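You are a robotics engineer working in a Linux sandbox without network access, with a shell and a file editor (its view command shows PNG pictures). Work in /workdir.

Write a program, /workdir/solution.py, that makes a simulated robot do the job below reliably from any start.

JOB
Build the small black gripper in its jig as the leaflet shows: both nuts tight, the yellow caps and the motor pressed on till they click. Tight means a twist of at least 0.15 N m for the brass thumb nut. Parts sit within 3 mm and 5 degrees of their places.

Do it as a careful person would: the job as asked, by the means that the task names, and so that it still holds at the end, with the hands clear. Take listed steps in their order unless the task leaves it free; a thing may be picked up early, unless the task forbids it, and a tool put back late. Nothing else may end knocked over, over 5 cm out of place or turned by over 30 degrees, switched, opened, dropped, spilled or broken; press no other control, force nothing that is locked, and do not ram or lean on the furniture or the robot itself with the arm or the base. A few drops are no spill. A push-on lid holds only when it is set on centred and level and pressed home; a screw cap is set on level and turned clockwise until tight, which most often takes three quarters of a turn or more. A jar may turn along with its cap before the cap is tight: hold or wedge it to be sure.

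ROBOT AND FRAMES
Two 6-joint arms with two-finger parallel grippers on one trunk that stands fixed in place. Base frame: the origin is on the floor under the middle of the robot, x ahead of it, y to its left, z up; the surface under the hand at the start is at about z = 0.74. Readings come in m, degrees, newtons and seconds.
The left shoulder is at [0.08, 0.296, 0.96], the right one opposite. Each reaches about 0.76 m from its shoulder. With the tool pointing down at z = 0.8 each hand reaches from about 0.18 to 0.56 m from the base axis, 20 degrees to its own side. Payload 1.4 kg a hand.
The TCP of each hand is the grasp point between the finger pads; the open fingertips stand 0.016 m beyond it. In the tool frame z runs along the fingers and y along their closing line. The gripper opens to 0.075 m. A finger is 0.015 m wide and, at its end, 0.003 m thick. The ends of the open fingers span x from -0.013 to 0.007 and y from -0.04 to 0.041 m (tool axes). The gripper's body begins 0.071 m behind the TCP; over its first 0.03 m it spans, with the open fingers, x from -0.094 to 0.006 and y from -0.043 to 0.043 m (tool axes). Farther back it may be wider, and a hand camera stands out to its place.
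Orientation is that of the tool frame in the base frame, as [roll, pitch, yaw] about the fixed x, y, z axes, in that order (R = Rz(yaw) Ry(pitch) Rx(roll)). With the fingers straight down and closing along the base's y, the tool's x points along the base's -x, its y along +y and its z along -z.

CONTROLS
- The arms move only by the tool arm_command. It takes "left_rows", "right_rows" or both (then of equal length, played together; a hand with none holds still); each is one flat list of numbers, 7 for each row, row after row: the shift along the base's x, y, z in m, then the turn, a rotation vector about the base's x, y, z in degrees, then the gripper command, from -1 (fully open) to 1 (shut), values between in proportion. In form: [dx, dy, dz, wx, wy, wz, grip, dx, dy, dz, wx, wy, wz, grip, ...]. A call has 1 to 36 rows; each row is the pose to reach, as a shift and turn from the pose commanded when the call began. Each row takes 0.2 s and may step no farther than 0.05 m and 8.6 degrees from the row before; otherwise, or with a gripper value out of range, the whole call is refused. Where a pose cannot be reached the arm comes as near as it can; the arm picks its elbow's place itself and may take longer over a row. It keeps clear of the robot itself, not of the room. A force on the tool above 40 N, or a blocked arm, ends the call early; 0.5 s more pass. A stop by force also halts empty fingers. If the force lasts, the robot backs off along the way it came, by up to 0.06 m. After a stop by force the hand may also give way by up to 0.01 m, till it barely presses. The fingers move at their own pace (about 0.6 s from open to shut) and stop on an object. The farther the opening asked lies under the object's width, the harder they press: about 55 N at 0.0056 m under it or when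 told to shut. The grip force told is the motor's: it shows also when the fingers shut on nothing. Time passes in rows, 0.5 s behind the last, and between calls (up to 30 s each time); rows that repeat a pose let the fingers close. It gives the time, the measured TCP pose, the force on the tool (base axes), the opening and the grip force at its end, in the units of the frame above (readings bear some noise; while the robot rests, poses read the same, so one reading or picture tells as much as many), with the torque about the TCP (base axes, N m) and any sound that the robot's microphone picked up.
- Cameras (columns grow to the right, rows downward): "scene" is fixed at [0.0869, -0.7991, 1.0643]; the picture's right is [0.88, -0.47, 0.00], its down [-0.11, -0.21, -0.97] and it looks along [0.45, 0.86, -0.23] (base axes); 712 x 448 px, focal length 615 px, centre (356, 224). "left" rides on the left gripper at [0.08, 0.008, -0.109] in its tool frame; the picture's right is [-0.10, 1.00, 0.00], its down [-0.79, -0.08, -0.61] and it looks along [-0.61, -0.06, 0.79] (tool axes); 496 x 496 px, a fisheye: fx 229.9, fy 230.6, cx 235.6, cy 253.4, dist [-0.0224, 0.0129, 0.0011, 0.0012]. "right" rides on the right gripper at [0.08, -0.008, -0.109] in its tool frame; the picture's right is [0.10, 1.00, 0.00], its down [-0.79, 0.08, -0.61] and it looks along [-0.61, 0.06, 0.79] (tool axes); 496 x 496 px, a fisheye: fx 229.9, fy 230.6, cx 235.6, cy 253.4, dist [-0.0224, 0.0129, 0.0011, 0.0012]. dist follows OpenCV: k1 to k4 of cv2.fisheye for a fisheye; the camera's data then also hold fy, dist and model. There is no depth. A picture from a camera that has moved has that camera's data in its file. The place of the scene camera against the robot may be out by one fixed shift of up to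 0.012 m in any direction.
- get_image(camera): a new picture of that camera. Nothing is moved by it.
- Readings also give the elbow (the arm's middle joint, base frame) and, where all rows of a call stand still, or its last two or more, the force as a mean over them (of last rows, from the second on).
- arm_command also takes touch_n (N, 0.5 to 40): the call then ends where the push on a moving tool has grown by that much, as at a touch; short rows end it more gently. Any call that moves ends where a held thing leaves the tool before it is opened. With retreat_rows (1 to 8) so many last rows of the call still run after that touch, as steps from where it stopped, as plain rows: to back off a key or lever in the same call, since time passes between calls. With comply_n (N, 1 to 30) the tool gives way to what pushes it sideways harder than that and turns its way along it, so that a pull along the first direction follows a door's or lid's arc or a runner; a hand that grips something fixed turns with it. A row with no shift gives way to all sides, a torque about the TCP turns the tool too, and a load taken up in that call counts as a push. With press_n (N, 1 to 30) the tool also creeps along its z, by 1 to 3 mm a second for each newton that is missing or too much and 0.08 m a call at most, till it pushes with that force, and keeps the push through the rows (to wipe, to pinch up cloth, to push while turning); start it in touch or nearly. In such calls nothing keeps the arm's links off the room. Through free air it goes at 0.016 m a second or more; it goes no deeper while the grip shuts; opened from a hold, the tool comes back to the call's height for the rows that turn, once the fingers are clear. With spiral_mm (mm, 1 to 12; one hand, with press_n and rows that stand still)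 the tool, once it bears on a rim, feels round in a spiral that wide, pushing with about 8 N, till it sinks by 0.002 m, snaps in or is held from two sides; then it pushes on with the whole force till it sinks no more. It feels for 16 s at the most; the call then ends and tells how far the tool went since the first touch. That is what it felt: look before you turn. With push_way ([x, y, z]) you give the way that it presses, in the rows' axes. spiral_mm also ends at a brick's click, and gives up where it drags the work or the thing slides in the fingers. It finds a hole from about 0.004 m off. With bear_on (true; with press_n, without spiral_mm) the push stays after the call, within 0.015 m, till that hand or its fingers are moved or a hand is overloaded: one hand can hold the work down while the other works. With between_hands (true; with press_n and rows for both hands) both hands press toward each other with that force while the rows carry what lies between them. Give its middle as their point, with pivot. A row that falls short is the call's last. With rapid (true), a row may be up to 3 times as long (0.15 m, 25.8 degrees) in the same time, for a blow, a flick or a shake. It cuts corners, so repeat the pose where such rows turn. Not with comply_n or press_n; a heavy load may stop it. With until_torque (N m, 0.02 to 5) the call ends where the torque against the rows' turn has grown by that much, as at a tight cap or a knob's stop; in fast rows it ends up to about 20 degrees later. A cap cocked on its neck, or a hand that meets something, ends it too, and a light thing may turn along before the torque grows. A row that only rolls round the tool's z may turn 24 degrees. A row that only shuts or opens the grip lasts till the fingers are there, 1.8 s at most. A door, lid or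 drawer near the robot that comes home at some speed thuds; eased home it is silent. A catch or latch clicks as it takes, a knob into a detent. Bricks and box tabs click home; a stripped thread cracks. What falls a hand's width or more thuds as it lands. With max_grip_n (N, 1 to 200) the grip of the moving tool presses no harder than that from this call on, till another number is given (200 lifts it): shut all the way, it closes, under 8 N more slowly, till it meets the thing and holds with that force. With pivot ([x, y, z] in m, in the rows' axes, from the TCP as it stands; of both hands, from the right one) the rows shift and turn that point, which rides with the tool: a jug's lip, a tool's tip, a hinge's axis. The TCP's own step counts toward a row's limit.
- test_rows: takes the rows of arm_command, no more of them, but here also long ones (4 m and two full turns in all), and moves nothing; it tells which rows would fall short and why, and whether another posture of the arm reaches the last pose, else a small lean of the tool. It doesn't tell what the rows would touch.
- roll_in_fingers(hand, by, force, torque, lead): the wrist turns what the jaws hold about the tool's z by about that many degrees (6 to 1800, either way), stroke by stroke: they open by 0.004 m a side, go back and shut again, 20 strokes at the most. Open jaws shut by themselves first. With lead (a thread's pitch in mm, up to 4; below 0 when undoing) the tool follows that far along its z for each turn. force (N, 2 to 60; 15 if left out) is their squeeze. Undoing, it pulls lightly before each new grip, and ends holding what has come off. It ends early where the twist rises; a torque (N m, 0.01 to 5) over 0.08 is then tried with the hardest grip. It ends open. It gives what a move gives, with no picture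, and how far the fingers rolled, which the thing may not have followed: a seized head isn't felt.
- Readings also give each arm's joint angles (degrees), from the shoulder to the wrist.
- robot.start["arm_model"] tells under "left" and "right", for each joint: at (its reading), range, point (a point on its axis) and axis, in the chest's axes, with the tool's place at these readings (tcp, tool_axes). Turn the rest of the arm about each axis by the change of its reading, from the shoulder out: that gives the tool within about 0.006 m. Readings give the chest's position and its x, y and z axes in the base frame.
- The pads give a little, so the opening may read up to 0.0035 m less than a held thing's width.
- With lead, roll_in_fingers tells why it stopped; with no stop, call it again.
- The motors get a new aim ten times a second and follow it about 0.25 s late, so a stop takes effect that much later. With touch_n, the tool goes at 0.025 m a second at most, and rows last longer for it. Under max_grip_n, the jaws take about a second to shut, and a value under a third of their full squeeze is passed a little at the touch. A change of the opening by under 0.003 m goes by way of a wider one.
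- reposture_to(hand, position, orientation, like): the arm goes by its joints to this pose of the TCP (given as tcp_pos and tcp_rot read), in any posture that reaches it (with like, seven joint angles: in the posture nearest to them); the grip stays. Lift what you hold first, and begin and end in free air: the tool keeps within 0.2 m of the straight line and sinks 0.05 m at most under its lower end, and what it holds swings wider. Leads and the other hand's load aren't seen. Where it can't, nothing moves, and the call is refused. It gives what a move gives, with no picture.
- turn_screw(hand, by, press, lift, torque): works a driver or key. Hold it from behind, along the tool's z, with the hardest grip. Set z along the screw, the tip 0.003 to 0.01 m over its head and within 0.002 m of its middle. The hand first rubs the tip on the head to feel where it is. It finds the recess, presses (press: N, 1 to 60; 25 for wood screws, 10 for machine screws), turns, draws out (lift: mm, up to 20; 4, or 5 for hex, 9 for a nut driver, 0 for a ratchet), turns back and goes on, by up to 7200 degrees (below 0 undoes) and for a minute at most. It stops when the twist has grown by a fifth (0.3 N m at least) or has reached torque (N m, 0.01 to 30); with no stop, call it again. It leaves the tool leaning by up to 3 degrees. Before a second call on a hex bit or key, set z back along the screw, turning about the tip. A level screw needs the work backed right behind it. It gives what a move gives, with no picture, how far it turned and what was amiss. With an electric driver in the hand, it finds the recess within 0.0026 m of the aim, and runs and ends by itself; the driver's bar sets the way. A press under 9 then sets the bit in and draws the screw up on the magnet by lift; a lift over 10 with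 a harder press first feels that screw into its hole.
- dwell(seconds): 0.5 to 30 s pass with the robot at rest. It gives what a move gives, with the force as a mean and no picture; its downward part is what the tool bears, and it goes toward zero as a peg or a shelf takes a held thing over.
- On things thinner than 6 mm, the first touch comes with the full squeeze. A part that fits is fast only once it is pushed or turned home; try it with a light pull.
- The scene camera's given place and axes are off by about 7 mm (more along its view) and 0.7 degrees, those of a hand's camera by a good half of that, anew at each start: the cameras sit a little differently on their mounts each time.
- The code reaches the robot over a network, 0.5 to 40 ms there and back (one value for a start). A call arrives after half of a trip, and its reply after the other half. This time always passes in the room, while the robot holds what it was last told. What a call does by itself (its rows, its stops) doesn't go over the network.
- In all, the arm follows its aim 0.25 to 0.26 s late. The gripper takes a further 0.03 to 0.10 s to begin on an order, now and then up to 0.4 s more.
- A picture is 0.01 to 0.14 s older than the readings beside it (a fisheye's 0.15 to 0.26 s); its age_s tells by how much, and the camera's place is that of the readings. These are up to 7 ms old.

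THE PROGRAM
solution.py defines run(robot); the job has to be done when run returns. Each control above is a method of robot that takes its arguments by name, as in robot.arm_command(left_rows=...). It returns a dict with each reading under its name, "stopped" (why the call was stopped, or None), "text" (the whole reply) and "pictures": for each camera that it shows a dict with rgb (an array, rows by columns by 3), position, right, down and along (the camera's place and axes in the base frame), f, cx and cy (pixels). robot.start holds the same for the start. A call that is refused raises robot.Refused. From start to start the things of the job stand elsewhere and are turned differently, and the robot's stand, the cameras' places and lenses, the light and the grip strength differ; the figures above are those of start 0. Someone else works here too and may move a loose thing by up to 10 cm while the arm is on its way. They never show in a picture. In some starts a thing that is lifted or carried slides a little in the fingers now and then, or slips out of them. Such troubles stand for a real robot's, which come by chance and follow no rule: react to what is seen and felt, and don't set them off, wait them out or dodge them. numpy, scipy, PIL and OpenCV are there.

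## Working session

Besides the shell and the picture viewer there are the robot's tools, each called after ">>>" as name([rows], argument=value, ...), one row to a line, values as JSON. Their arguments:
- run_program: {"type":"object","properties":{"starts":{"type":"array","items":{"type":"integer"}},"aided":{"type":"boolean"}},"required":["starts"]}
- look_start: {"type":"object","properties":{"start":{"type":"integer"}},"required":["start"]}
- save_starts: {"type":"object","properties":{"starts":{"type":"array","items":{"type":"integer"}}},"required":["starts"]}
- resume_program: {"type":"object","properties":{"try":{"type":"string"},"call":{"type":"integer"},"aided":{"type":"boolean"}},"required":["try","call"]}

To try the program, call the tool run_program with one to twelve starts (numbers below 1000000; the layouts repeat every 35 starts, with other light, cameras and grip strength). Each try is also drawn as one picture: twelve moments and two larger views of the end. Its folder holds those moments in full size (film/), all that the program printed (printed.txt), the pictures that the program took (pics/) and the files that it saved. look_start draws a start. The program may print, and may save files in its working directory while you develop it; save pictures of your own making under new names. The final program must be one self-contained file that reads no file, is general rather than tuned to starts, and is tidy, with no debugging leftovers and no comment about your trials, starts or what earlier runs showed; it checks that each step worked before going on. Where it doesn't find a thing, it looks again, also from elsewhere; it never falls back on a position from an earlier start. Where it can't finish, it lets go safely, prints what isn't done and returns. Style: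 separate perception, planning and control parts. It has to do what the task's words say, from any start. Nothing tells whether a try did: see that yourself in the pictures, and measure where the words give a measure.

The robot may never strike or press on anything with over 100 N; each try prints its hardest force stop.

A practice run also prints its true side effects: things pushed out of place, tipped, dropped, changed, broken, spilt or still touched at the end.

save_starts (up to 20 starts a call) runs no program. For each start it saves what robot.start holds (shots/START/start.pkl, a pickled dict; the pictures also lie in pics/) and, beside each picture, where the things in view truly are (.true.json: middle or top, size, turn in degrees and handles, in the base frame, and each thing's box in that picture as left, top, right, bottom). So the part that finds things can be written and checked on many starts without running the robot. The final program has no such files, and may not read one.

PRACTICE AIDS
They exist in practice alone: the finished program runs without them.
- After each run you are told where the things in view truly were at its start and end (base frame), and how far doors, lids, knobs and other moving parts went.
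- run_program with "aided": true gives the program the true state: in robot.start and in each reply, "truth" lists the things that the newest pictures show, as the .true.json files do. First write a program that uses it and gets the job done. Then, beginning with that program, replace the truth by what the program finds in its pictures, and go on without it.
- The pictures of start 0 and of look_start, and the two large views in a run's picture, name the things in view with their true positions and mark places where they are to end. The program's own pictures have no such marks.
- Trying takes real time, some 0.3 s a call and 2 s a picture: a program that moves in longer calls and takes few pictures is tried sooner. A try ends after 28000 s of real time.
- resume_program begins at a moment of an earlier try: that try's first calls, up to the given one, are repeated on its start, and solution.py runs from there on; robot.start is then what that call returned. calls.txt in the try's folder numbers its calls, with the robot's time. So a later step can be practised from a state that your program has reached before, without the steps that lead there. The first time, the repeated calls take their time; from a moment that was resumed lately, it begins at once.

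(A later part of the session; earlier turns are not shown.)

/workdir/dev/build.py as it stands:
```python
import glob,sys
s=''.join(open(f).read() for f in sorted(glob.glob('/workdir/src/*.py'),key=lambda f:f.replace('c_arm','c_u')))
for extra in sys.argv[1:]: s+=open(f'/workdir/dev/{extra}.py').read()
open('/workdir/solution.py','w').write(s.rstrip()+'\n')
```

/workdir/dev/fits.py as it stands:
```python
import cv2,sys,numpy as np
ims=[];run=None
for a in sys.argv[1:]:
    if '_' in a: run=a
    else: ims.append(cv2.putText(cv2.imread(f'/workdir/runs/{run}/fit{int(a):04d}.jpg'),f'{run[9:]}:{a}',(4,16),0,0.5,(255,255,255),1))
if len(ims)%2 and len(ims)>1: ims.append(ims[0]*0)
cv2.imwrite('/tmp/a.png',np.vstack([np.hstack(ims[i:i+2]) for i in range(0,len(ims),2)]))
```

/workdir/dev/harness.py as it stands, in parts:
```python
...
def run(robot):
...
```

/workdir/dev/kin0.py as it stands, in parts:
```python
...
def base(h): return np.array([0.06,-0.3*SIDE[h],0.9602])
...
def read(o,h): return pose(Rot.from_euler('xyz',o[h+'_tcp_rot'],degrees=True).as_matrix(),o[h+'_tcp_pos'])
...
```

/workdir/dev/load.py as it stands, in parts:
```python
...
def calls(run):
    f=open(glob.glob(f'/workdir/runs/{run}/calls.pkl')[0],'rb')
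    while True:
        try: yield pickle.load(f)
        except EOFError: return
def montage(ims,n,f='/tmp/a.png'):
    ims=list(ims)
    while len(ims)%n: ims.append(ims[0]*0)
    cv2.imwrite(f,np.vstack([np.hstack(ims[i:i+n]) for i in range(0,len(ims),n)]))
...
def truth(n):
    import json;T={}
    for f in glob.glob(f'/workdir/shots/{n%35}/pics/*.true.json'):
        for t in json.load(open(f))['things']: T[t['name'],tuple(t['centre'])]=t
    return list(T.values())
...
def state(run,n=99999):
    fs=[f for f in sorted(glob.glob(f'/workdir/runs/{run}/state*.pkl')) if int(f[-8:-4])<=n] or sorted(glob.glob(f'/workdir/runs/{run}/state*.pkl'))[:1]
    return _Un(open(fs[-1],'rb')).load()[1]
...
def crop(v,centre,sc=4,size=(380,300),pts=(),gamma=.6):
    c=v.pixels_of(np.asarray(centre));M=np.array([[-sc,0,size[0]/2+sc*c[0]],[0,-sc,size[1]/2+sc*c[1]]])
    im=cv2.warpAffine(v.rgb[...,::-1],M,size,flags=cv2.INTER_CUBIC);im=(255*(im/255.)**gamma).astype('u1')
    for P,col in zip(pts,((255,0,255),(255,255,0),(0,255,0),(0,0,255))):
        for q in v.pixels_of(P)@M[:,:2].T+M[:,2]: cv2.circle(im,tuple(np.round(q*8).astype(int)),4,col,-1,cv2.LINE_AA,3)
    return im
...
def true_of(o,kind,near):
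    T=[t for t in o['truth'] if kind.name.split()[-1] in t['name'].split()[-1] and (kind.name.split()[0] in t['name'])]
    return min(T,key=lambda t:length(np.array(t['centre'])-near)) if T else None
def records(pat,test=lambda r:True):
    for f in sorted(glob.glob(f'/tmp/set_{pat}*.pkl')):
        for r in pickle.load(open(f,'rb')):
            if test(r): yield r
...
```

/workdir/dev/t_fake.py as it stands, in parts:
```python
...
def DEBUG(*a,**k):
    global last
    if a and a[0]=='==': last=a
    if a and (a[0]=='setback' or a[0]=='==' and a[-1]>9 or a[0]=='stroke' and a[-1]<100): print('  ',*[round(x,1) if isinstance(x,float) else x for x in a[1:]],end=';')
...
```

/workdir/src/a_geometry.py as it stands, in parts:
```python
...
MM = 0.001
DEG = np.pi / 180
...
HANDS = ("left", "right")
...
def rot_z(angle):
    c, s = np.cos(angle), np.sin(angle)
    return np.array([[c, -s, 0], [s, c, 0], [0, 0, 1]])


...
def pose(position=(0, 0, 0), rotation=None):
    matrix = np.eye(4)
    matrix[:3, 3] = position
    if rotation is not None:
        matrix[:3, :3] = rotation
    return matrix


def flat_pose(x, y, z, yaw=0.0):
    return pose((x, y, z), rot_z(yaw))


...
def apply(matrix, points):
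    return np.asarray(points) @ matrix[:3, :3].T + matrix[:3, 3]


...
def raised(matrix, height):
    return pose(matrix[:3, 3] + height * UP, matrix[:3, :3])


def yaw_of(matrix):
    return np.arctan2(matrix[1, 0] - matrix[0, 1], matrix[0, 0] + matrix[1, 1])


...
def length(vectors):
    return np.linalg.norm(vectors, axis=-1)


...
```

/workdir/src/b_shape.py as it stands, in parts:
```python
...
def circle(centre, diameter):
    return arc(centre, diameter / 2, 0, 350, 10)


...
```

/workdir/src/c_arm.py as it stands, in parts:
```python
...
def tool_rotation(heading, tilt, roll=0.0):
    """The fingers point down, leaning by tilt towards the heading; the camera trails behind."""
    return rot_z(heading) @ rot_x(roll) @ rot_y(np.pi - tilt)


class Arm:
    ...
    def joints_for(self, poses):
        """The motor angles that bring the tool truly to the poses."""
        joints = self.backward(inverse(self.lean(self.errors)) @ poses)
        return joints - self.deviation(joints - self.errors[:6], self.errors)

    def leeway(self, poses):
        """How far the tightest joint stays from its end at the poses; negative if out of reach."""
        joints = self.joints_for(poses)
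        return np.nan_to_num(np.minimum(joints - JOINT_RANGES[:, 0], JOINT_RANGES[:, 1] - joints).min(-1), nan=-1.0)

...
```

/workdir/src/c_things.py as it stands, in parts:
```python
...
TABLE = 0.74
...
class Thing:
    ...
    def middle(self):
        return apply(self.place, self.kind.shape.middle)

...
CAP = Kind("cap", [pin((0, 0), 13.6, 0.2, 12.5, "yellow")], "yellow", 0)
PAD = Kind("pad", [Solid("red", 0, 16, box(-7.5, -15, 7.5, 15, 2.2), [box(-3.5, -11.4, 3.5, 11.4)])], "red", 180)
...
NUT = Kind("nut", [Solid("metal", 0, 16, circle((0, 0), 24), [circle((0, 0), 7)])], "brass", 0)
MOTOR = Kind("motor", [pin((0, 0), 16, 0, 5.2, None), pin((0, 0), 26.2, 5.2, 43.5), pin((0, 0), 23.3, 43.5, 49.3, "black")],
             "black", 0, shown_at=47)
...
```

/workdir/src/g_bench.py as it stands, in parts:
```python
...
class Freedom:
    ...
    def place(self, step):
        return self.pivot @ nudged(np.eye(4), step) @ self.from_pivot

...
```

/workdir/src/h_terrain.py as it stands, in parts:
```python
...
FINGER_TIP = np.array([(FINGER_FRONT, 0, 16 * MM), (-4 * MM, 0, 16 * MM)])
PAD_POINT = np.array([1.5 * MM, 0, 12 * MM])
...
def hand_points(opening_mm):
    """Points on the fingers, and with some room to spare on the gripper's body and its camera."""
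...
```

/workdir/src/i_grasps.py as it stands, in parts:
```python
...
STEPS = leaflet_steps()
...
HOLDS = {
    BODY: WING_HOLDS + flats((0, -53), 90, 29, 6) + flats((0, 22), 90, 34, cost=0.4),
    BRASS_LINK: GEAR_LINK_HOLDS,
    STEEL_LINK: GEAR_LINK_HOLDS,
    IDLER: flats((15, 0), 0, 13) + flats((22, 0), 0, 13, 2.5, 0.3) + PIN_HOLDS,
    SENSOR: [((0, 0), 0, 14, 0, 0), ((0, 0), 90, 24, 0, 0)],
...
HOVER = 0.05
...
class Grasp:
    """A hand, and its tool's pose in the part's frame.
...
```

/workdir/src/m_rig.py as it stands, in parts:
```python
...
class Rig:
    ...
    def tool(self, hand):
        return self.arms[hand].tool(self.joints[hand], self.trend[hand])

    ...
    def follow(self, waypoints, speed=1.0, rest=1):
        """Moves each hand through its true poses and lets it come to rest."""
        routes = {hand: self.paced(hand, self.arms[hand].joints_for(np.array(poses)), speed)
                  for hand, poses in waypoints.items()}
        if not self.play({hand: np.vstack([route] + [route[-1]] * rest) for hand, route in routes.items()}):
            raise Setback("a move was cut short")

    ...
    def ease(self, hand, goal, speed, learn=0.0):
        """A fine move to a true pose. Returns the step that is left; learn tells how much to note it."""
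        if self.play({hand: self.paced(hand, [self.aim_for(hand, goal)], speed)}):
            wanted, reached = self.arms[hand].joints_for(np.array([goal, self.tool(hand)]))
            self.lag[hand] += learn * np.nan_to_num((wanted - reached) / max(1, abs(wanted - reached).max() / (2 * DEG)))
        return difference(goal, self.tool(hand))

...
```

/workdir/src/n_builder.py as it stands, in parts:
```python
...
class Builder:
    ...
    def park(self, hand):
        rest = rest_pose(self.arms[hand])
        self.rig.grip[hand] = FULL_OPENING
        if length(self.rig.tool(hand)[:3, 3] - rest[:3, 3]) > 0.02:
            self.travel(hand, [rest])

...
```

View /tmp/a.png

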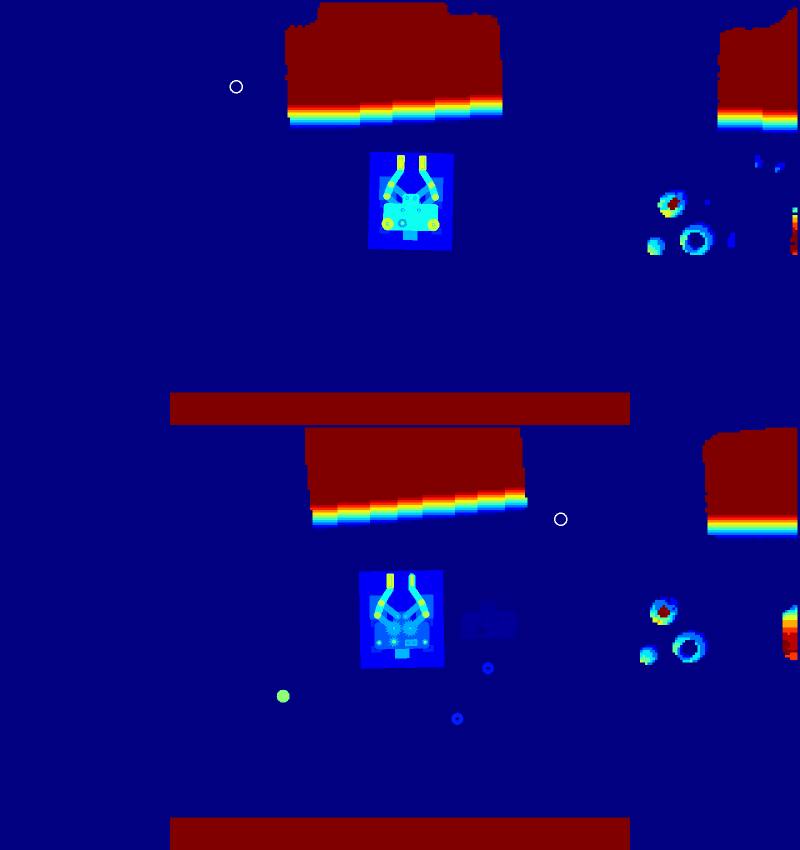

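```bash
cd /workdir && cat > /tmp/t1.py <<'E'
exec(open('/workdir/dev/load.py').read())
np.set_printoptions(precision=3)
for run,label in(('026_start80','motor'),('026_start83','right pad')):
    b=state(run);st=STEPS[label];p=[p for p in b.loose if p.kind is st.kind][0]
    n=int(run.split('start')[1])
    print(run,p.middle,yaw_of(p.place)/DEG,[(t['centre'],t['yaw']) for t in truth(n) if st.kind.name in t['name']], b.jig.middle,[(t['centre'],t['yaw']) for t in truth(n) if 'jig' in t['name']])
    for h in HANDS: print(h,b.arms[h].errors[:6]/DEG,b.arms[h].errors[12:17]/DEG)
    h='left' if p.middle[1]>0 else 'right';arm=b.arms[h]
    for tilt in (40,45,50,53,56,60,65,70,75):
        g=Grasp(h,HOLDS[st.kind][0],tilt*DEG)
        best=0
        for r in np.arange(.6,.8,.002):
            pl=flat_pose(arm.base[0]+r,arm.base[1],TABLE,-HOLDS[st.kind][0][1]*DEG)
            if min(arm.leeway(pl@g.tool),arm.leeway(raised(pl@g.tool,HOVER)))>3*DEG: best=r;j=arm.joints_for(pl@g.tool)/DEG
        low=(apply(g.tool,hand_points(40))[:,2]).min()
        print(tilt,round(best,3),j.round(0),'lowest',round(low/MM,1))
E
python /tmp/t1.py; python - <<'E'
import pickle
s=pickle.load(open('/workdir/shots/0/start.pkl','rb'))
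print([ (j['range']) for j in s['arm_model']['left']['joints']] if 'joints' in s['arm_model']['left'] else s['arm_model']['left'])
E
```

```text
026_start80 [0.776 0.327 0.763] -5.980003367383702e-11 [] [ 0.547 -0.022  0.753] []
left [-1.085  0.716  0.417 -1.792 -0.148  2.43 ] [ 0.434 -0.026  0.81   0.039 -1.097]
right [-1.514  0.988  0.558  0.864 -1.048  1.423] [ 0.185  0.116  0.734  0.13  -1.018]
40 0.654 [ 1. 77. 34. 30.  0. -2.] lowest 22.0
45 0.676 [ 1. 79. 31. 26.  0. -2.] lowest 22.0
50 0.694 [ 1. 81. 31. 19.  0. -2.] lowest 22.0
53 0.706 [ 1. 83. 28. 17.  0. -2.] lowest 16.8
56 0.716 [ 1. 85. 27. 13.  0. -2.] lowest 9.2
60 0.728 [ 1. 87. 26.  8.  0. -2.] lowest -0.9
65 0.74 [ 1. 88. 27.  1.  0. -2.] lowest -13.4
70 0.752 [ 1. 93. 23. -5.  0. -2.] lowest -25.5
75 0.758 [  1.  93.  26. -14.   0.  -2.] lowest -37.3
026_start83 [ 0.761 -0.322  0.745] 156.6716527312509 [([0.332, 0.364, 0.748], 38.0), ([0.738, -0.336, 0.748], -22.0)] [ 0.561 -0.004  0.753] []
left [ 1.645  1.313  0.059 -1.431  1.141  0.803] [ 0.61  -0.019  0.642  0.201 -1.438]
right [ 0.445  0.444 -0.277 -3.738 -0.599  4.484] [ 0.505  0.298  0.617 -0.053 -0.59 ]
40 0.658 [-0. 81. 31. 32.  1. -4.] lowest 2.0
45 0.678 [-0. 83. 29. 27.  1. -4.] lowest 2.0
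50 0.696 [-0. 85. 28. 21.  1. -4.] lowest 2.0
53 0.708 [-0. 88. 24. 19.  1. -4.] lowest -3.2
56 0.716 [-0. 88. 26. 14.  1. -4.] lowest -10.8
60 0.728 [-0. 90. 24.  9.  1. -4.] lowest -20.9
65 0.74 [-0. 93. 23.  3.  1. -4.] lowest -33.4
70 0.748 [-0. 93. 26. -6.  1. -4.] lowest -45.5
75 0.756 [ -0.  97.  23. -12.   1.  -4.] lowest -57.3
{'at': [12.24, 8.32, 0.0, 90.0, 81.76, 90.28, 12.28], 'range': [[-148.0, 173.0], [-88.0, 118.0], [0.0, 0.0], [2.0, 175.0], [-88.0, 88.0], [2.0, 178.0], [-118.0, 118.0]], 'point': [[0.06, 0.3, -0.0409], [0.0795, 0.2957, 0.0], [0.0795, 0.2957, 0.0], [0.1169, 0.2876, 0.2612], [0.3623, 0.2344, 0.2851], [0.4008, 0.2261, 0.2111], [0.3622, 0.2346, 0.1758]], 'axis': [[0.0, 0.0, -1.0], [0.212, 0.9773, 0.0], [0.0, 0.0, 0.0], [0.212, 0.9773, 0.0], [0.212, 0.9773, 0.0], [0.9773, -0.212, -0.0014], [0.0003, -0.0051, 1.0]], 'slides': [False, False, False, False, False, False, False], 'tcp': [0.3181, 0.2353, 0.0448], 'tool_axes': [[-1.0, -0.0007, 0.0003], [-0.0007, 1.0, 0.0051], [-0.0003, 0.0051, -1.0]]}
```

```bash
cd /workdir && cat > /tmp/t1.py <<'E'
exec(open('/workdir/dev/load.py').read())
import os
np.set_printoptions(precision=0)
for d in sorted(glob.glob('runs/02[46]_*')):
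    run=os.path.basename(d);b=state(run,1);T={}
    for n,(name,k,o) in enumerate(calls(run)):
        for t in o.get('truth') or []: T[t['name'],tuple(np.round(t['centre'],2))]=t
        if n>30: break
    out=[]
    for p in b.loose+[b.jig]:
        c=[t for t in T.values() if p.kind.name.split()[-1] in t['name']]
        if not c: continue
        t=min(c,key=lambda t:length(np.array(t['centre'])-p.middle))
        a=min(b.arms.values(),key=lambda a:length((p.middle-a.base)[:2]))
        r,rt=length((p.middle-a.base)[:2])/MM,length((t['centre']-a.base)[:2])/MM
        if r>640 or rt>640 or p is b.jig: out.append('%s %.0f/%.0f'%(p.kind.name,r,rt))
    print(run[9:],int(run[9:])%35,'; '.join(out))
E
python /tmp/t1.py
```

```text
0 0 
36 1 
37 2 
38 3 
39 4 
42 7 nut 685/430
43 8 left finger 654/648; nut 648/642
47 12 
50 15 cap 652/651; nut 406/716; brass gear link 666/669; nut 667/667
51 16 cover 701/703
52 17 steel gear link 678/679
54 19 idler link 646/637
73 3 
74 4 
75 5 
76 6 
78 8 left finger 656/648; nut 648/642
79 9 
80 10 
81 11 
83 13 right finger 644/624; pad 700/679
84 14 
85 15 cap 652/651; nut 406/716; brass gear link 665/669; nut 666/667
88 18 
```

```bash
cd /workdir && tail -12 runs/026_start80/log.txt | cut -c1-200; cat > /tmp/t1.py <<'E'
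exec(open('/workdir/dev/load.py').read())
import os
np.set_printoptions(precision=3)
for run,w in(('026_start80','motor'),('026_start85','nut'),('024_start42','nut')):
    b=state(run,1);T={}
    for n,(name,k,o) in enumerate(calls(run)):
        for t in o.get('truth') or []:
            if w in t['name']: T.setdefault((t['name'],tuple(np.round(t['centre'],2).tolist())),n)
    print(run,[(p.middle,round(p.score,2)) for p in b.loose if p.kind.name==w],list(T.items())[:8])
E
python /tmp/t1.py
```

```text
    ~~~~~~~~~~^^^^^^^^^^^
  File "solution.py", line 1989, in experiment
    if step.label not in b.built: b.do_step(step); SAVE(b, step.label)
                                  ~~~~~~~~~^^^^^^
  File "solution.py", line 1981, in do_step
    part, seat = self.set_on(step), self.jig.place @ step.seat
                 ~~~~~~~~~~~^^^^^^
  File "solution.py", line 1950, in set_on
    assert cost < np.inf
           ^^^^^^^^^^^^^
AssertionError

026_start80 [(array([0.776, 0.327, 0.763]), np.float64(0.45))] [(('gripper motor', (0.77, 0.34, 0.76)), 632)]
026_start85 [(array([ 0.406, -0.088,  0.747]), np.float64(0.5)), (array([0.681, 0.058, 0.748]), np.float64(0.28))] [(('brass thumb nut', (0.68, 0.06, 0.75)), 0), (('brass thumb nut', (0.68, 0.06, 0.79)), 737), (('brass thumb nut', (0.33, 0.0, 0.8)), 738), (('brass thumb nut', (0.33, 0.0, 0.76)), 739), (('brass thumb nut', (0.33, 0.0, 0.75)), 740), (('brass thumb nut', (0.5, -0.06, 0.84)), 759), (('brass thumb nut', (0.5, -0.06, 0.81)), 760), (('brass thumb nut', (0.5, -0.06, 0.8)), 762)]
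024_start42 [(array([ 0.448, -0.081,  0.747]), np.float64(0.5)), (array([ 0.72 , -0.116,  0.748]), np.float64(0.29))] [(('brass thumb nut', (0.44, -0.09, 0.75)), 0), (('brass thumb nut', (0.44, -0.09, 0.8)), 592), (('brass thumb nut', (0.45, 0.13, 0.83)), 593), (('brass thumb nut', (0.45, 0.13, 0.81)), 594), (('brass thumb nut', (0.45, 0.13, 0.8)), 596), (('brass thumb nut', (0.45, 0.13, 0.79)), 599), (('brass thumb nut', (0.45, 0.13, 0.78)), 625)]
```

```bash
cd /workdir && grep -m1 SAVED runs/026_start80/log.txt; grep SAVED runs/026_start80/log.txt | tail -1; cat > dev/x2.py <<'E'
def experiment(b):
    rig=b.rig;h='left';arm=b.arms[h]
    b.park('right');b.park(h)
    rig.grip[h]=0.02
    for roll,tilts in((0,(45,53,57,61,66)),(90,(50,58,66))):
        for tilt in tilts:
            R=tool_rotation(0.1,tilt*DEG)@rot_z(roll*DEG)
            def at(z): return pose(np.r_[arm.base[:2]+0.6*np.array([np.cos(.1),np.sin(.1)]),TABLE+z-(FINGER_TIP@R.T)[:,2].min()],R)
            rig.grip[h]=0.002 if roll else 0.02
            rig.lag[h]=np.zeros(6);rig.follow({h:[at(0.09)]});rig.ease(h,at(0.05),0.2,0.6)
            for z in np.arange(44,-14,-4)*MM:
                e=rig.ease(h,at(z),0.08)
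                if e[2]<-3*MM: break
            DEBUG(roll,tilt,z/MM,e/U,(apply(rig.tool(h),FINGER_TIP)[:,2].min()-TABLE)/MM)
            rig.follow({h:[at(0.09)]})
E
python dev/build.py x2 harness
```

```text
 45 SAVED survey t=70
949 SAVED right nut t=1653
```

>>> resume_program(try="026_start80", call=949, aided=true)

```text
start 80: the program ran to its end; ended at 1813 s after 118 calls; force stops 0; side effects: none; picture: runs/027_start80/film.png
truly, at the start (base frame, m): gripper body middle [0.545, 0.19, 0.758], turned -86.0 degrees; brass gear link middle [0.529, 0.323, 0.752], turned -92.0 degrees; idler link middle [0.512, 0.422, 0.752], turned -31.0 degrees; left gripper finger middle [0.378, 0.258, 0.753], turned -167.0 degrees; finger pad middle [0.441, 0.283, 0.748], turned -35.0 degrees; steel gear link middle [0.483, -0.314, 0.752], turned 45.0 degrees; idler link middle [0.594, -0.25, 0.752], turned 30.0 degrees; right gripper finger middle [0.61, -0.448, 0.753], turned -93.0 degrees; finger pad middle [0.414, -0.113, 0.748], turned -119.0 degrees; drive pinion middle [0.461, 0.13, 0.751], turned -84.0 degrees; gear sensor middle [0.353, 0.077, 0.744], turned 132.0 degrees; gripper cover middle [0.452, -0.203, 0.743], turned -16.0 degrees; pin cap middle [0.391, 0.436, 0.746], turned 127.0 degrees; pin cap middle [0.654, 0.145, 0.746], turned 16.0 degrees; brass thumb nut middle [0.405, 0.018, 0.748], turned -95.0 degrees; pin cap middle [0.279, -0.303, 0.746], turned -178.0 degrees
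truly, at the end (base frame, m): gripper body middle [0.517, -0.015, 0.767], turned -91.0 degrees; brass gear link middle [0.54, 0.013, 0.77], turned 49.0 degrees; idler link middle [0.568, -0.039, 0.77], turned -49.0 degrees; left gripper finger middle [0.595, 0.019, 0.779], turned -90.0 degrees; finger pad middle [0.625, -0.036, 0.782], turned 91.0 degrees; steel gear link middle [0.54, -0.043, 0.77], turned -49.0 degrees; idler link middle [0.568, 0.009, 0.77], turned 50.0 degrees; right gripper finger middle [0.594, -0.05, 0.779], turned -90.0 degrees; finger pad middle [0.624, 0.005, 0.782], turned -89.0 degrees; drive pinion middle [0.504, 0.002, 0.769], turned -128.0 degrees; gear sensor middle [0.501, -0.032, 0.762], turned 89.0 degrees; gripper cover middle [0.526, -0.014, 0.77], turned -91.0 degrees; pin cap middle [0.581, 0.025, 0.781], turned 95.0 degrees; pin cap middle [0.558, 0.033, 0.781], turned -16.0 degrees; brass thumb nut middle [0.503, 0.032, 0.781], turned 176.0 degrees; pin cap middle [0.581, -0.055, 0.781], turned 134.0 degrees
real 98 cpu 2
```

```bash
cd /workdir && dev/lg 027_start80; ls runs/027_start80/film
```

```text
949 resumed /workdir/runs/026_start80/state0949.pkl .41
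965 0 45 -4.00 [-.6 -1.0 -3.1 -.2 .2 0] -.85
981 0 53 -4.00 [1.1 -.2 -3.4 0 .1 .1] -.58
996 0 57 .00 [-.3 -.4 -3.6 0 -.2 .1] 3.54
1009 0 61 8.00 [1.2 -.8 -6.4 0 -.5 -.1] 14.32
1018 0 66 24.00 [.5 -.5 -5.7 0 -.2 .1] 29.63
1034 90 50 -4.00 [-.1 -1.1 -5.9 -.4 .5 0] 1.94
1050 90 58 -4.00 [-.9 -.8 -6.0 -.2 .7 0] 2.12
1066 90 66 -4.00 [-3.0 -.4 -7.7 0 1.2 -.1] 3.97
00_0s.png
01_56s.png
02_116s.png
03_166s.png
04_265s.png
05_414s.png
06_633s.png
07_827s.png
08_1021s.png
09_1198s.png
10_1474s.png
11_1813s.png
```

```bash
cd /workdir && cat > /tmp/t1.py <<'E'
exec(open('/workdir/dev/load.py').read())
import os
seen={}
for d in sorted(glob.glob('runs/02[46]_*')):
    run=os.path.basename(d);b=state(run,1);seen[int(run[9:])%35]=b
im=np.full((480,700,3),255,'u1');P=lambda p:(int(350-p[1]*600),int(520-p[0]*600))
R=[]
for n,b in seen.items():
    for p in b.loose:
        cv2.circle(im,P(p.middle),2,(0,0,0) if p.kind not in(NUT,CAP,MOTOR) else (0,0,255),-1);R.append((min(length((p.middle-a.base)[:2]) for a in b.arms.values()),p.kind.name,n))
    cv2.circle(im,P(b.jig.middle),3,(0,180,0),-1)
for y in(-.3,.3): cv2.circle(im,P((.06,y)),int(.71*600),(255,0,0),1)
cv2.imwrite('/tmp/a.png',im);print(len(seen),[(round(float(r),3),k,n) for r,k,n in sorted(R)[-12:]])
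E
python /tmp/t1.py
```

```text
20 [(0.644, 'right finger', 13), (0.646, 'idler link', 19), (0.648, 'nut', 8), (0.652, 'cap', 15), (0.656, 'left finger', 8), (0.665, 'brass gear link', 15), (0.666, 'nut', 15), (0.678, 'steel gear link', 17), (0.685, 'nut', 7), (0.7, 'pad', 13), (0.701, 'cover', 16), (0.716, 'motor', 10)]
```

View /tmp/a.png

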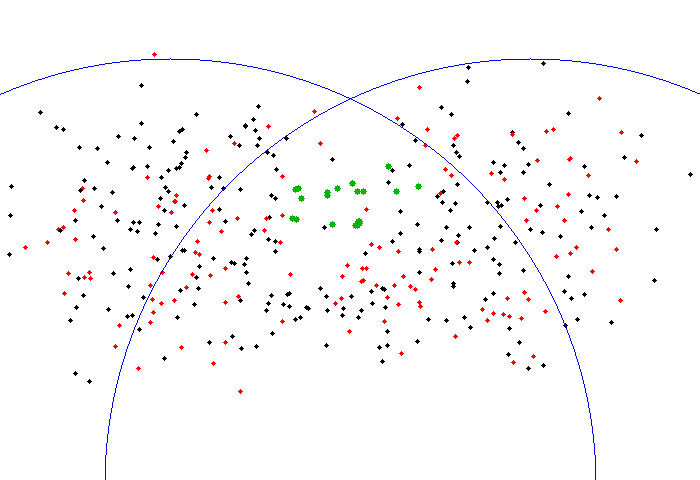

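```bash
cd /workdir && for n in 73 74 75 76 79 80 81 83 84 85 88; do echo "#$n"; W=150 dev/st 026_start$n pinion | grep "==.*True\|seated\|peck\|watch" | awk '/watch/{w=$0;next} /peck/{if(w)print w; w=""; p=$0; c++; next} /seated/{print c" x "p; c=0} {print}' | sed 's/ seat .*//' ; done
```

```text
#73
229 == pinion left 8.00 10.00 True 1.00
246 watch [1.6 -.1 .7 0 .1 -1.2] .49 TRUE [7.4 -2.3 .2 -1.0 0]
3 x 256 peck [0 0 1.5] [.6 -.2 1.6] [-.6 -.9 .7]
262 seated [-.2 -.1 .8 -.4 -.1 6.8] .56 False TRUE [6.9 -2.2 .2 6.6 0]
279 == pinion left 8.00 10.00 True 1.00
297 watch [1.3 .1 .7 -.1 -.8 -.7] .57 TRUE [6.9 -2.9 -.1 0 0]
1 x 299 peck [0 0 0] [0 .3 -1.1] [.9 0 1.6]
305 seated [-.2 -.2 .7 -.6 -.1 -.1] .52 True TRUE [6.3 -2.6 .2 -.4 0]
#74
254 == pinion left 8.00 10.00 True 1.00
269 watch [-.3 0 .6 -.1 -.8 1.4] .42 TRUE [-4.2 -4.8 -.6 -2.0 1.0]
4 x 283 peck [-1.5 0 .5] [0 .2 -.3] [-1.8 .4 1.1]
289 seated [-.5 .7 1.6 -.4 -.2 1.1] .50 True TRUE [-4.2 -4.2 .2 .5 0]
#75
243 == pinion left 8.00 10.00 True 1.00
258 watch [-.7 -.2 .5 .1 0 .2] .65 TRUE [-3.2 -4.8 .5 -1.3 1.0]
8 x 288 peck [-2.0 0 -1.0] [-.7 .3 -2.0] [-1.1 .6 .7]
294 seated [-.7 -.2 1.5 .1 -.4 -6.9] .61 False TRUE [-3.8 -5.3 .2 -8.8 0]
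313 == pinion left 8.00 10.00 True 1.00
330 watch [-.2 -.3 .6 -.1 -.6 -1.1] .64 TRUE [-3.9 -4.7 .1 -1.6 1.0]
6 x 352 peck [-.5 0 -2.0] [-1.1 .2 -.9] [-.6 .4 .4]
358 seated [-.4 -.1 1.2 0 -.6 -10.4] .59 False TRUE [-3.8 -5.3 .2 -11.8 0]
375 == pinion left 8.00 10.00 True 1.00
390 watch [-.7 -.4 1.5 -.1 -.4 .3] .60 TRUE [-3.0 -4.4 .1 -1.3 1.0]
2 x 396 peck [0 0 -1.0] [.1 .3 -.3] [.1 .3 1.2]
402 seated [-.5 -.5 1.1 -.1 -.6 -5.6] .58 False TRUE [-3.4 -5.6 .2 -6.8 0]
#76
238 == pinion left 8.00 30.00 True 1.59
256 watch [-.2 -.2 .6 0 .2 1.2] .49 TRUE [8.6 -.2 .2 -.9 0]
4 x 270 peck [-1.5 0 .5] [.9 -1.2 1.8] [-2.0 -.6 -1.6]
276 seated [-.2 -.4 .7 -.5 -.7 -.6] .67 True TRUE [7.9 -.3 .2 -.1 0]
#79
275 == pinion right 8.00 10.00 True 1.04
290 watch [.8 0 .3 -.1 -1.0 .6] .62 TRUE [-8.6 -.5 -.3 .2 2.0]
1 x 292 peck [0 0 0] [.3 .5 1.0] [-1.0 .4 1.1]
298 seated [-.9 -.6 2.1 .3 -.6 -.2] .60 True TRUE [-8.3 -1.3 .2 0 0]
#80
230 == pinion left 8.00 17.00 True 1.16
246 watch [-.5 -.6 .8 .1 -1.4 .7] .53 TRUE [1.6 7.2 -.1 1.4 2.0]
3 x 256 peck [0 0 1.5] [1.0 -.3 .6] [-.8 .2 .9]
262 seated [-.6 -.3 .7 -.5 -.3 7.6] .55 False TRUE [-.1 7.0 .2 8.1 0]
286 == pinion right 8.00 17.00 True 1.09
303 watch [-.7 -.1 -.7 .1 -.2 -.2] .65 TRUE [.5 5.6 .8 .8 1.0]
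2 x 309 peck [0 0 -1.0] [-1.3 -.7 -2.0] [-.7 -.2 .2]
315 seated [-.4 0 .6 .5 -.5 -5.5] .70 False TRUE [-.2 6.6 .2 -4.9 0]
332 == pinion right 8.00 17.00 True 1.09
349 watch [.6 -.1 .1 .2 -.9 1.1] .63 TRUE [.3 5.4 1.0 -.2 1.0]
1 x 351 peck [0 0 0] [.6 1.0 0] [.3 -.8 2.5]
359 seated [-.1 -.2 .6 .4 -.5 -2.7] .71 True TRUE [-.3 6.6 .2 -1.9 0]
#81
223 == pinion left 8.00 10.00 True 1.04
239 watch [.2 -.4 -.5 .1 .3 2.0] .58 TRUE [-.3 1.4 -.6 -.4 0]
1 x 241 peck [0 0 0] [-.2 .4 -.9] [.1 .4 -.2]
247 seated [-.7 -.1 1.3 -.7 -.3 -1.1] .63 True TRUE [-.9 .8 .2 -.6 0]
#83
213 == pinion left 8.00 17.00 True 1.19
229 watch [.1 -.5 1.1 .2 -.1 1.2] .51 TRUE [-12.0 -9.3 .2 -2.2 0]
3 x 239 peck [0 0 1.5] [.3 .3 .4] [-.5 0 .3]
245 seated [-.3 -.4 .6 -.3 -.4 5.8] .62 False TRUE [-13.2 -10.1 .2 5.0 0]
263 == pinion left 8.00 17.00 True 1.19
279 watch [1.5 -.3 .1 .2 -1.1 2.9] .52 TRUE [-12.5 -9.9 -1.1 -3.8 2.0]
1 x 281 peck [0 0 0] [-.1 -.6 -.6] [0 .3 2.0]
287 seated [-.4 -.2 .9 -.4 -.5 -3.1] .62 True TRUE [-13.1 -9.6 .2 -4.0 0]
#84
205 == pinion left 8.00 10.00 True 1.00
221 watch [.9 -.3 .5 0 -.3 -1.2] .43 TRUE [8.6 -6.5 -.2 -1.9 0]
1 x 223 peck [0 0 0] [0 -.5 -1.6] [-.5 -1.1 .7]
229 seated [-.3 -.3 .6 -.5 0 -.1] .53 True TRUE [7.0 -5.7 .2 -1.0 0]
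#85
238 == pinion left 8.00 17.00 True 1.09
254 watch [-1.8 -.3 0 -.3 0 .2] .52 TRUE [1.3 -1.6 0 -.2 0]
1 x 256 peck [0 0 0] [-.4 .4 -2.1] [-.1 0 .9]
262 seated [-.9 .1 1.3 -.4 -.4 -.5] .62 True TRUE [.9 -1.6 .2 -.2 0]
#88
247 == pinion left 8.00 10.00 True 1.00
263 watch [.5 -.1 .8 0 0 1.2] .44 TRUE [4.7 5.6 .6 .1 1.0]
3 x 273 peck [0 0 1.5] [.1 .2 -.8] [-.2 -1.3 .6]
279 seated [-.7 .7 1.5 -.4 -.2 8.1] .56 False TRUE [4.9 5.8 .2 8.9 0]
299 == pinion left 8.00 10.00 True 1.00
316 watch [0 .1 1.1 -.1 .1 1.4] .46 TRUE [4.7 4.7 -.5 -.5 1.0]
4 x 330 peck [-1.5 0 .5] [.3 -.6 .5] [-1.3 .1 1.3]
336 seated [-.4 .7 1.3 -.2 -.1 2.0] .56 True TRUE [4.8 5.8 .2 2.9 0]
```

```bash
cd /workdir && ls /tmp/set_* | wc -l; cat > /tmp/t1.py <<'E'
exec(open('/workdir/dev/load.py').read())
import os,re
G=collections.defaultdict(list)
for d in sorted(glob.glob('runs/02[46]_*')):
    run=os.path.basename(d);L=[l for l in open(d+'/log.txt')];lab=None;pk=None;cnt=0
    for l in L:
        m=re.match(r'\s*\d+ == (.*) (left|right) ([\d.]+) (-?[\d.]+) (\w+)',l)
        if m: lab=m[1];pk=None;cnt=0
        if ' peck ' in l: pk=[float(v) for v in re.findall(r'\[([^\]]*)\]',l)[-1].split()];cnt+=1
        if ' stir -1' in l and pk: G[lab].append(pk[:2]+[cnt]);pk=None
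for k,v in G.items():
    v=np.array(v);print(k.ljust(16),len(v),np.median(v[:,:2],0),v[:,:2].std(0),np.sort(v[:,2])[::-1][:8].astype(int))
for n,(name,k,o) in enumerate(calls('026_start88')):
    if n==700: print([t for t in o['truth'] if 'finger' in t['name']]);break
E
python /tmp/t1.py; W=170 dev/st 026_start88 "right pad" | grep "==\|watch\|shut"; python dev/fits.py 026_start88 $(dev/st 026_start88 "right pad" | grep watch | cut -d' ' -f1 | sed -n '2p;4p;6p;8p')
```

```text
24
body             24 [ 0.9 -0.4] [0.51 0.5 ] [3 1 1 1 1 1 1 1]
left gear link   24 [-0.3   0.25] [0.86 0.47] [4 2 1 1 1 1 1 1]
right gear link  24 [-0.5  0.1] [1.09 0.71] [2 2 1 1 1 1 1 1]
left idler link  23 [-0.3  0.4] [0.82 0.68] [2 2 2 2 1 1 1 1]
right idler link 23 [-0.8 -0.6] [0.54 0.58] [2 2 2 2 1 1 1 1]
sensor           23 [-0.1  0.1] [0.88 0.58] [2 2 1 1 1 1 1 1]
pinion           30 [-0.15  0.15] [2.51 0.69] [21 17 17 13 12 11  9  8]
left finger      22 [-0.75  0.3 ] [1.02 0.75] [5 4 2 1 1 1 1 1]
right finger     22 [-0.6  0.1] [0.76 0.58] [7 3 2 2 2 1 1 1]
left gear cap    15 [-0.1  0. ] [0.91 0.99] [2 2 2 1 1 1 1 1]
left pad         20 [-2.3 -0.3] [1.   1.21] [5 4 4 4 1 1 1 1]
right pad        20 [-1.3  -0.25] [1.71 1.67] [25  4  2  2  2  2  1  1]
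cover            19 [-0.2  0.6] [0.42 1.28] [2 1 1 1 1 1 1 1]
left nut         19 [-0.9 -0.3] [0.73 0.8 ] [3 2 2 2 2 2 1 1]
left idler cap   6 [ 0.   -0.35] [0.5  0.91] [1 1 1 1 1 1]
right nut        12 [-0.7  -0.15] [0.88 0.33] [8 4 1 1 1 1 1 1]
right gear cap   5 [ 0.1 -0.2] [1.12 0.4 ] [5 1 1 1 1]
right idler cap  7 [-0.7  0. ] [0.93 0.33] [1 1 1 1 1 1 1]
motor            9 [-0.4 -0.5] [0.51 0.51] [1 1 1 1 1 1 1 1]
[{'name': 'left gripper finger', 'centre': [0.543, 0.07, 0.779], 'size': [0.042, 0.09, 0.025], 'yaw': -90.0, 'tilt': 0, 'foot_top_z': [0.766, 0.791]}, {'name': 'finger pad', 'centre': [0.573, 0.056, 0.782], 'size': [0.015, 0.03, 0.016], 'yaw': 89.0, 'tilt': 0, 'foot_top_z': [0.774, 0.79]}, {'name': 'right gripper finger', 'centre': [0.544, -0.002, 0.779], 'size': [0.042, 0.09, 0.025], 'yaw': -94.0, 'tilt': 0, 'foot_top_z': [0.766, 0.791]}, {'name': 'finger pad', 'centre': [0.576, 0.01, 0.803], 'size': [0.015, 0.03, 0.016], 'yaw': 91.0, 'tilt': 3, 'foot_top_z': [0.794, 0.812]}]
559 == right pad right 15.00 35.00 True 1.82
571 shut 14.10 [.9 0 .7 0 -.2 0] [1.2 .2 0 .1 .5 -.7] .44 TRUE [11.1 10.1 .9 1.6 1.0]
575 watch [1.6 .1 -.3 .1 1.8 -1.0] .46 TRUE [6.4 7.4 .9 2.0 0] seat [-.2 -.7 0] cam [-.3 .3 1.4]
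577 watch [1.4 .1 -.3 .1 1.8 -.9] .42 TRUE [6.5 7.3 .7 2.0 1.0] seat [-.2 -.5 0] cam [.1 .1 .6]
641 == right pad right 15.00 40.00 True 2.15
653 shut 13.90 [.6 0 1.6 0 -.3 0] [1.4 0 .8 0 .6 -.2] .43 TRUE [12.5 9.5 -.1 .8 0]
657 watch [1.9 0 .6 .1 1.8 -.6] .50 TRUE [7.2 8.0 .6 1.1 1.0] seat [2.1 1.6 0] cam [0 .5 .9]
659 watch [1.9 -.1 .6 .1 1.8 -.7] .45 TRUE [6.9 9.4 -.1 1.2 2.0] seat [2.2 1.7 0] cam [-.3 1.3 .2]
723 == right pad right 15.00 30.00 True 2.79
735 shut 14.10 [1.0 0 .8 0 -.2 0] [2.5 .2 .6 .1 0 -.8] .40 TRUE [10.1 10.0 2.0 1.9 0]
739 watch [2.8 .3 .3 0 1.0 -.5] .41 TRUE [2.8 6.1 1.8 1.7 0] seat [1.9 1.5 0] cam [-1.9 -1.1 1.1]
741 watch [2.7 .3 .3 0 .8 -.6] .39 TRUE [2.8 8.3 .4 2.1 2.0] seat [1.9 .8 0] cam [-2.8 .2 -.1]
805 == right pad right 15.00 24.00 False 3.00
814 shut 13.90 [-1.1 0 -.3 0 0 0] [-.4 .2 -.8 .1 -.1 -.7] .40 TRUE [7.8 9.9 1.4 1.7 0]
822 == right pad left 15.00 30.00 True 1.76
834 shut 13.90 [.8 0 .7 0 -.2 0] [1.4 .1 .4 -.1 .1 .5] .41 TRUE [6.4 2.9 -.8 .5 0]
838 watch [1.7 0 .1 -.1 .2 .7] .46 TRUE [4.1 6.8 .5 -.1 1.0] seat [.4 1.3 0] cam [-.7 -.2 .5]
840 watch [1.6 -.1 .1 -.1 .2 .6] .47 TRUE [5.1 6.7 .9 .8 1.0] seat [2.8 1.9 0] cam [-.8 -.3 1.6]
```

View /tmp/a.png

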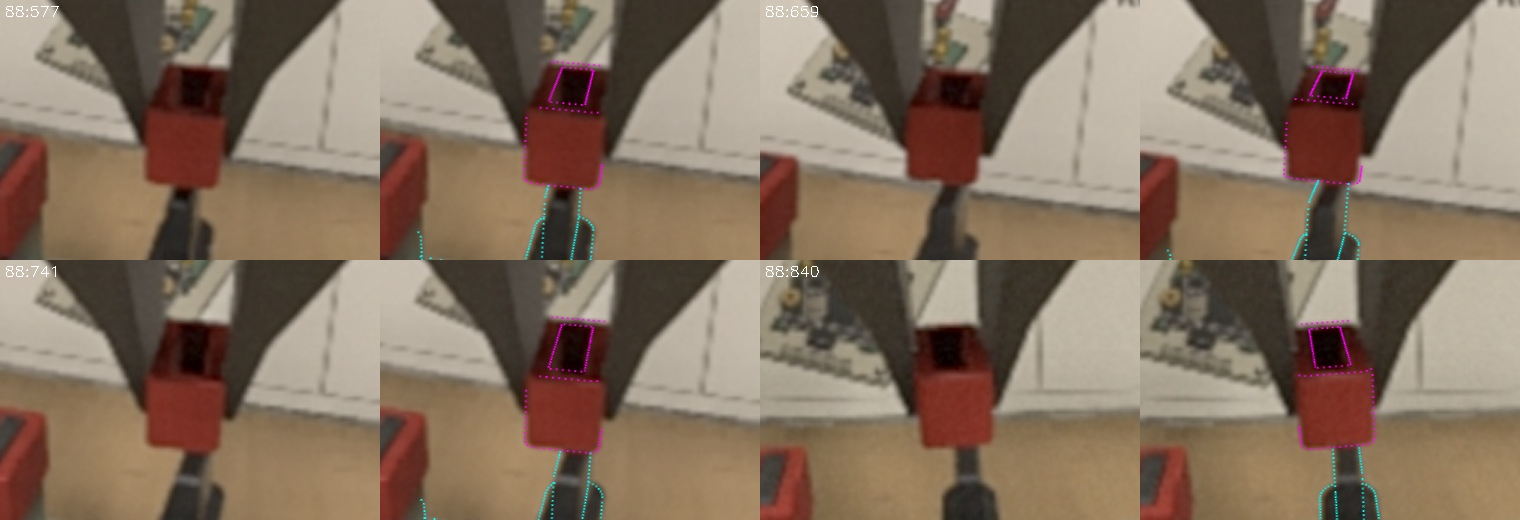

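```bash
cd /workdir && cat > /tmp/t1.py <<'E'
exec(open('/workdir/dev/load.py').read())
R=[r for r in records('02',lambda r:'pad' in r['label'])]
pickle.dump(R,open('/tmp/pads.pkl','wb'))
def sharp(v): g=v.rgb[...,1].astype('f4');return np.percentile(abs(cv2.Sobel(g,-1,1,0)),99.5)/np.percentile(abs(cv2.Sobel(cv2.GaussianBlur(g,(0,0),2),-1,1,0)),99.5)
ims=[]
for what in('shut','seated'):
  S=sorted([r for r in R if r['what']==what],key=lambda r:-sharp(r['view']))[:4]
  for r in S:
    v=r['view'];t=true_of(r,PAD,r['tool'][:3,3]);
    c=apply(r['tool'],PAD_POINT) if what=='shut' else (state(r['run']).jig.place@STEPS[r['label']].seat)[:3,3]
    ims.append(crop(v,c,sc=5 if what=='shut' else 6,size=(330,330)));print(r['run'],r['n'],r['tilt'])
montage(ims,4)
E
python /tmp/t1.py
```

```text
026_start84 440 30.0
026_start80 599 40.0
026_start84 394 35.0
026_start76 518 50.0
026_start80 613 40.0
026_start76 532 50.0
026_start84 454 30.0
026_start76 577 40.0
```

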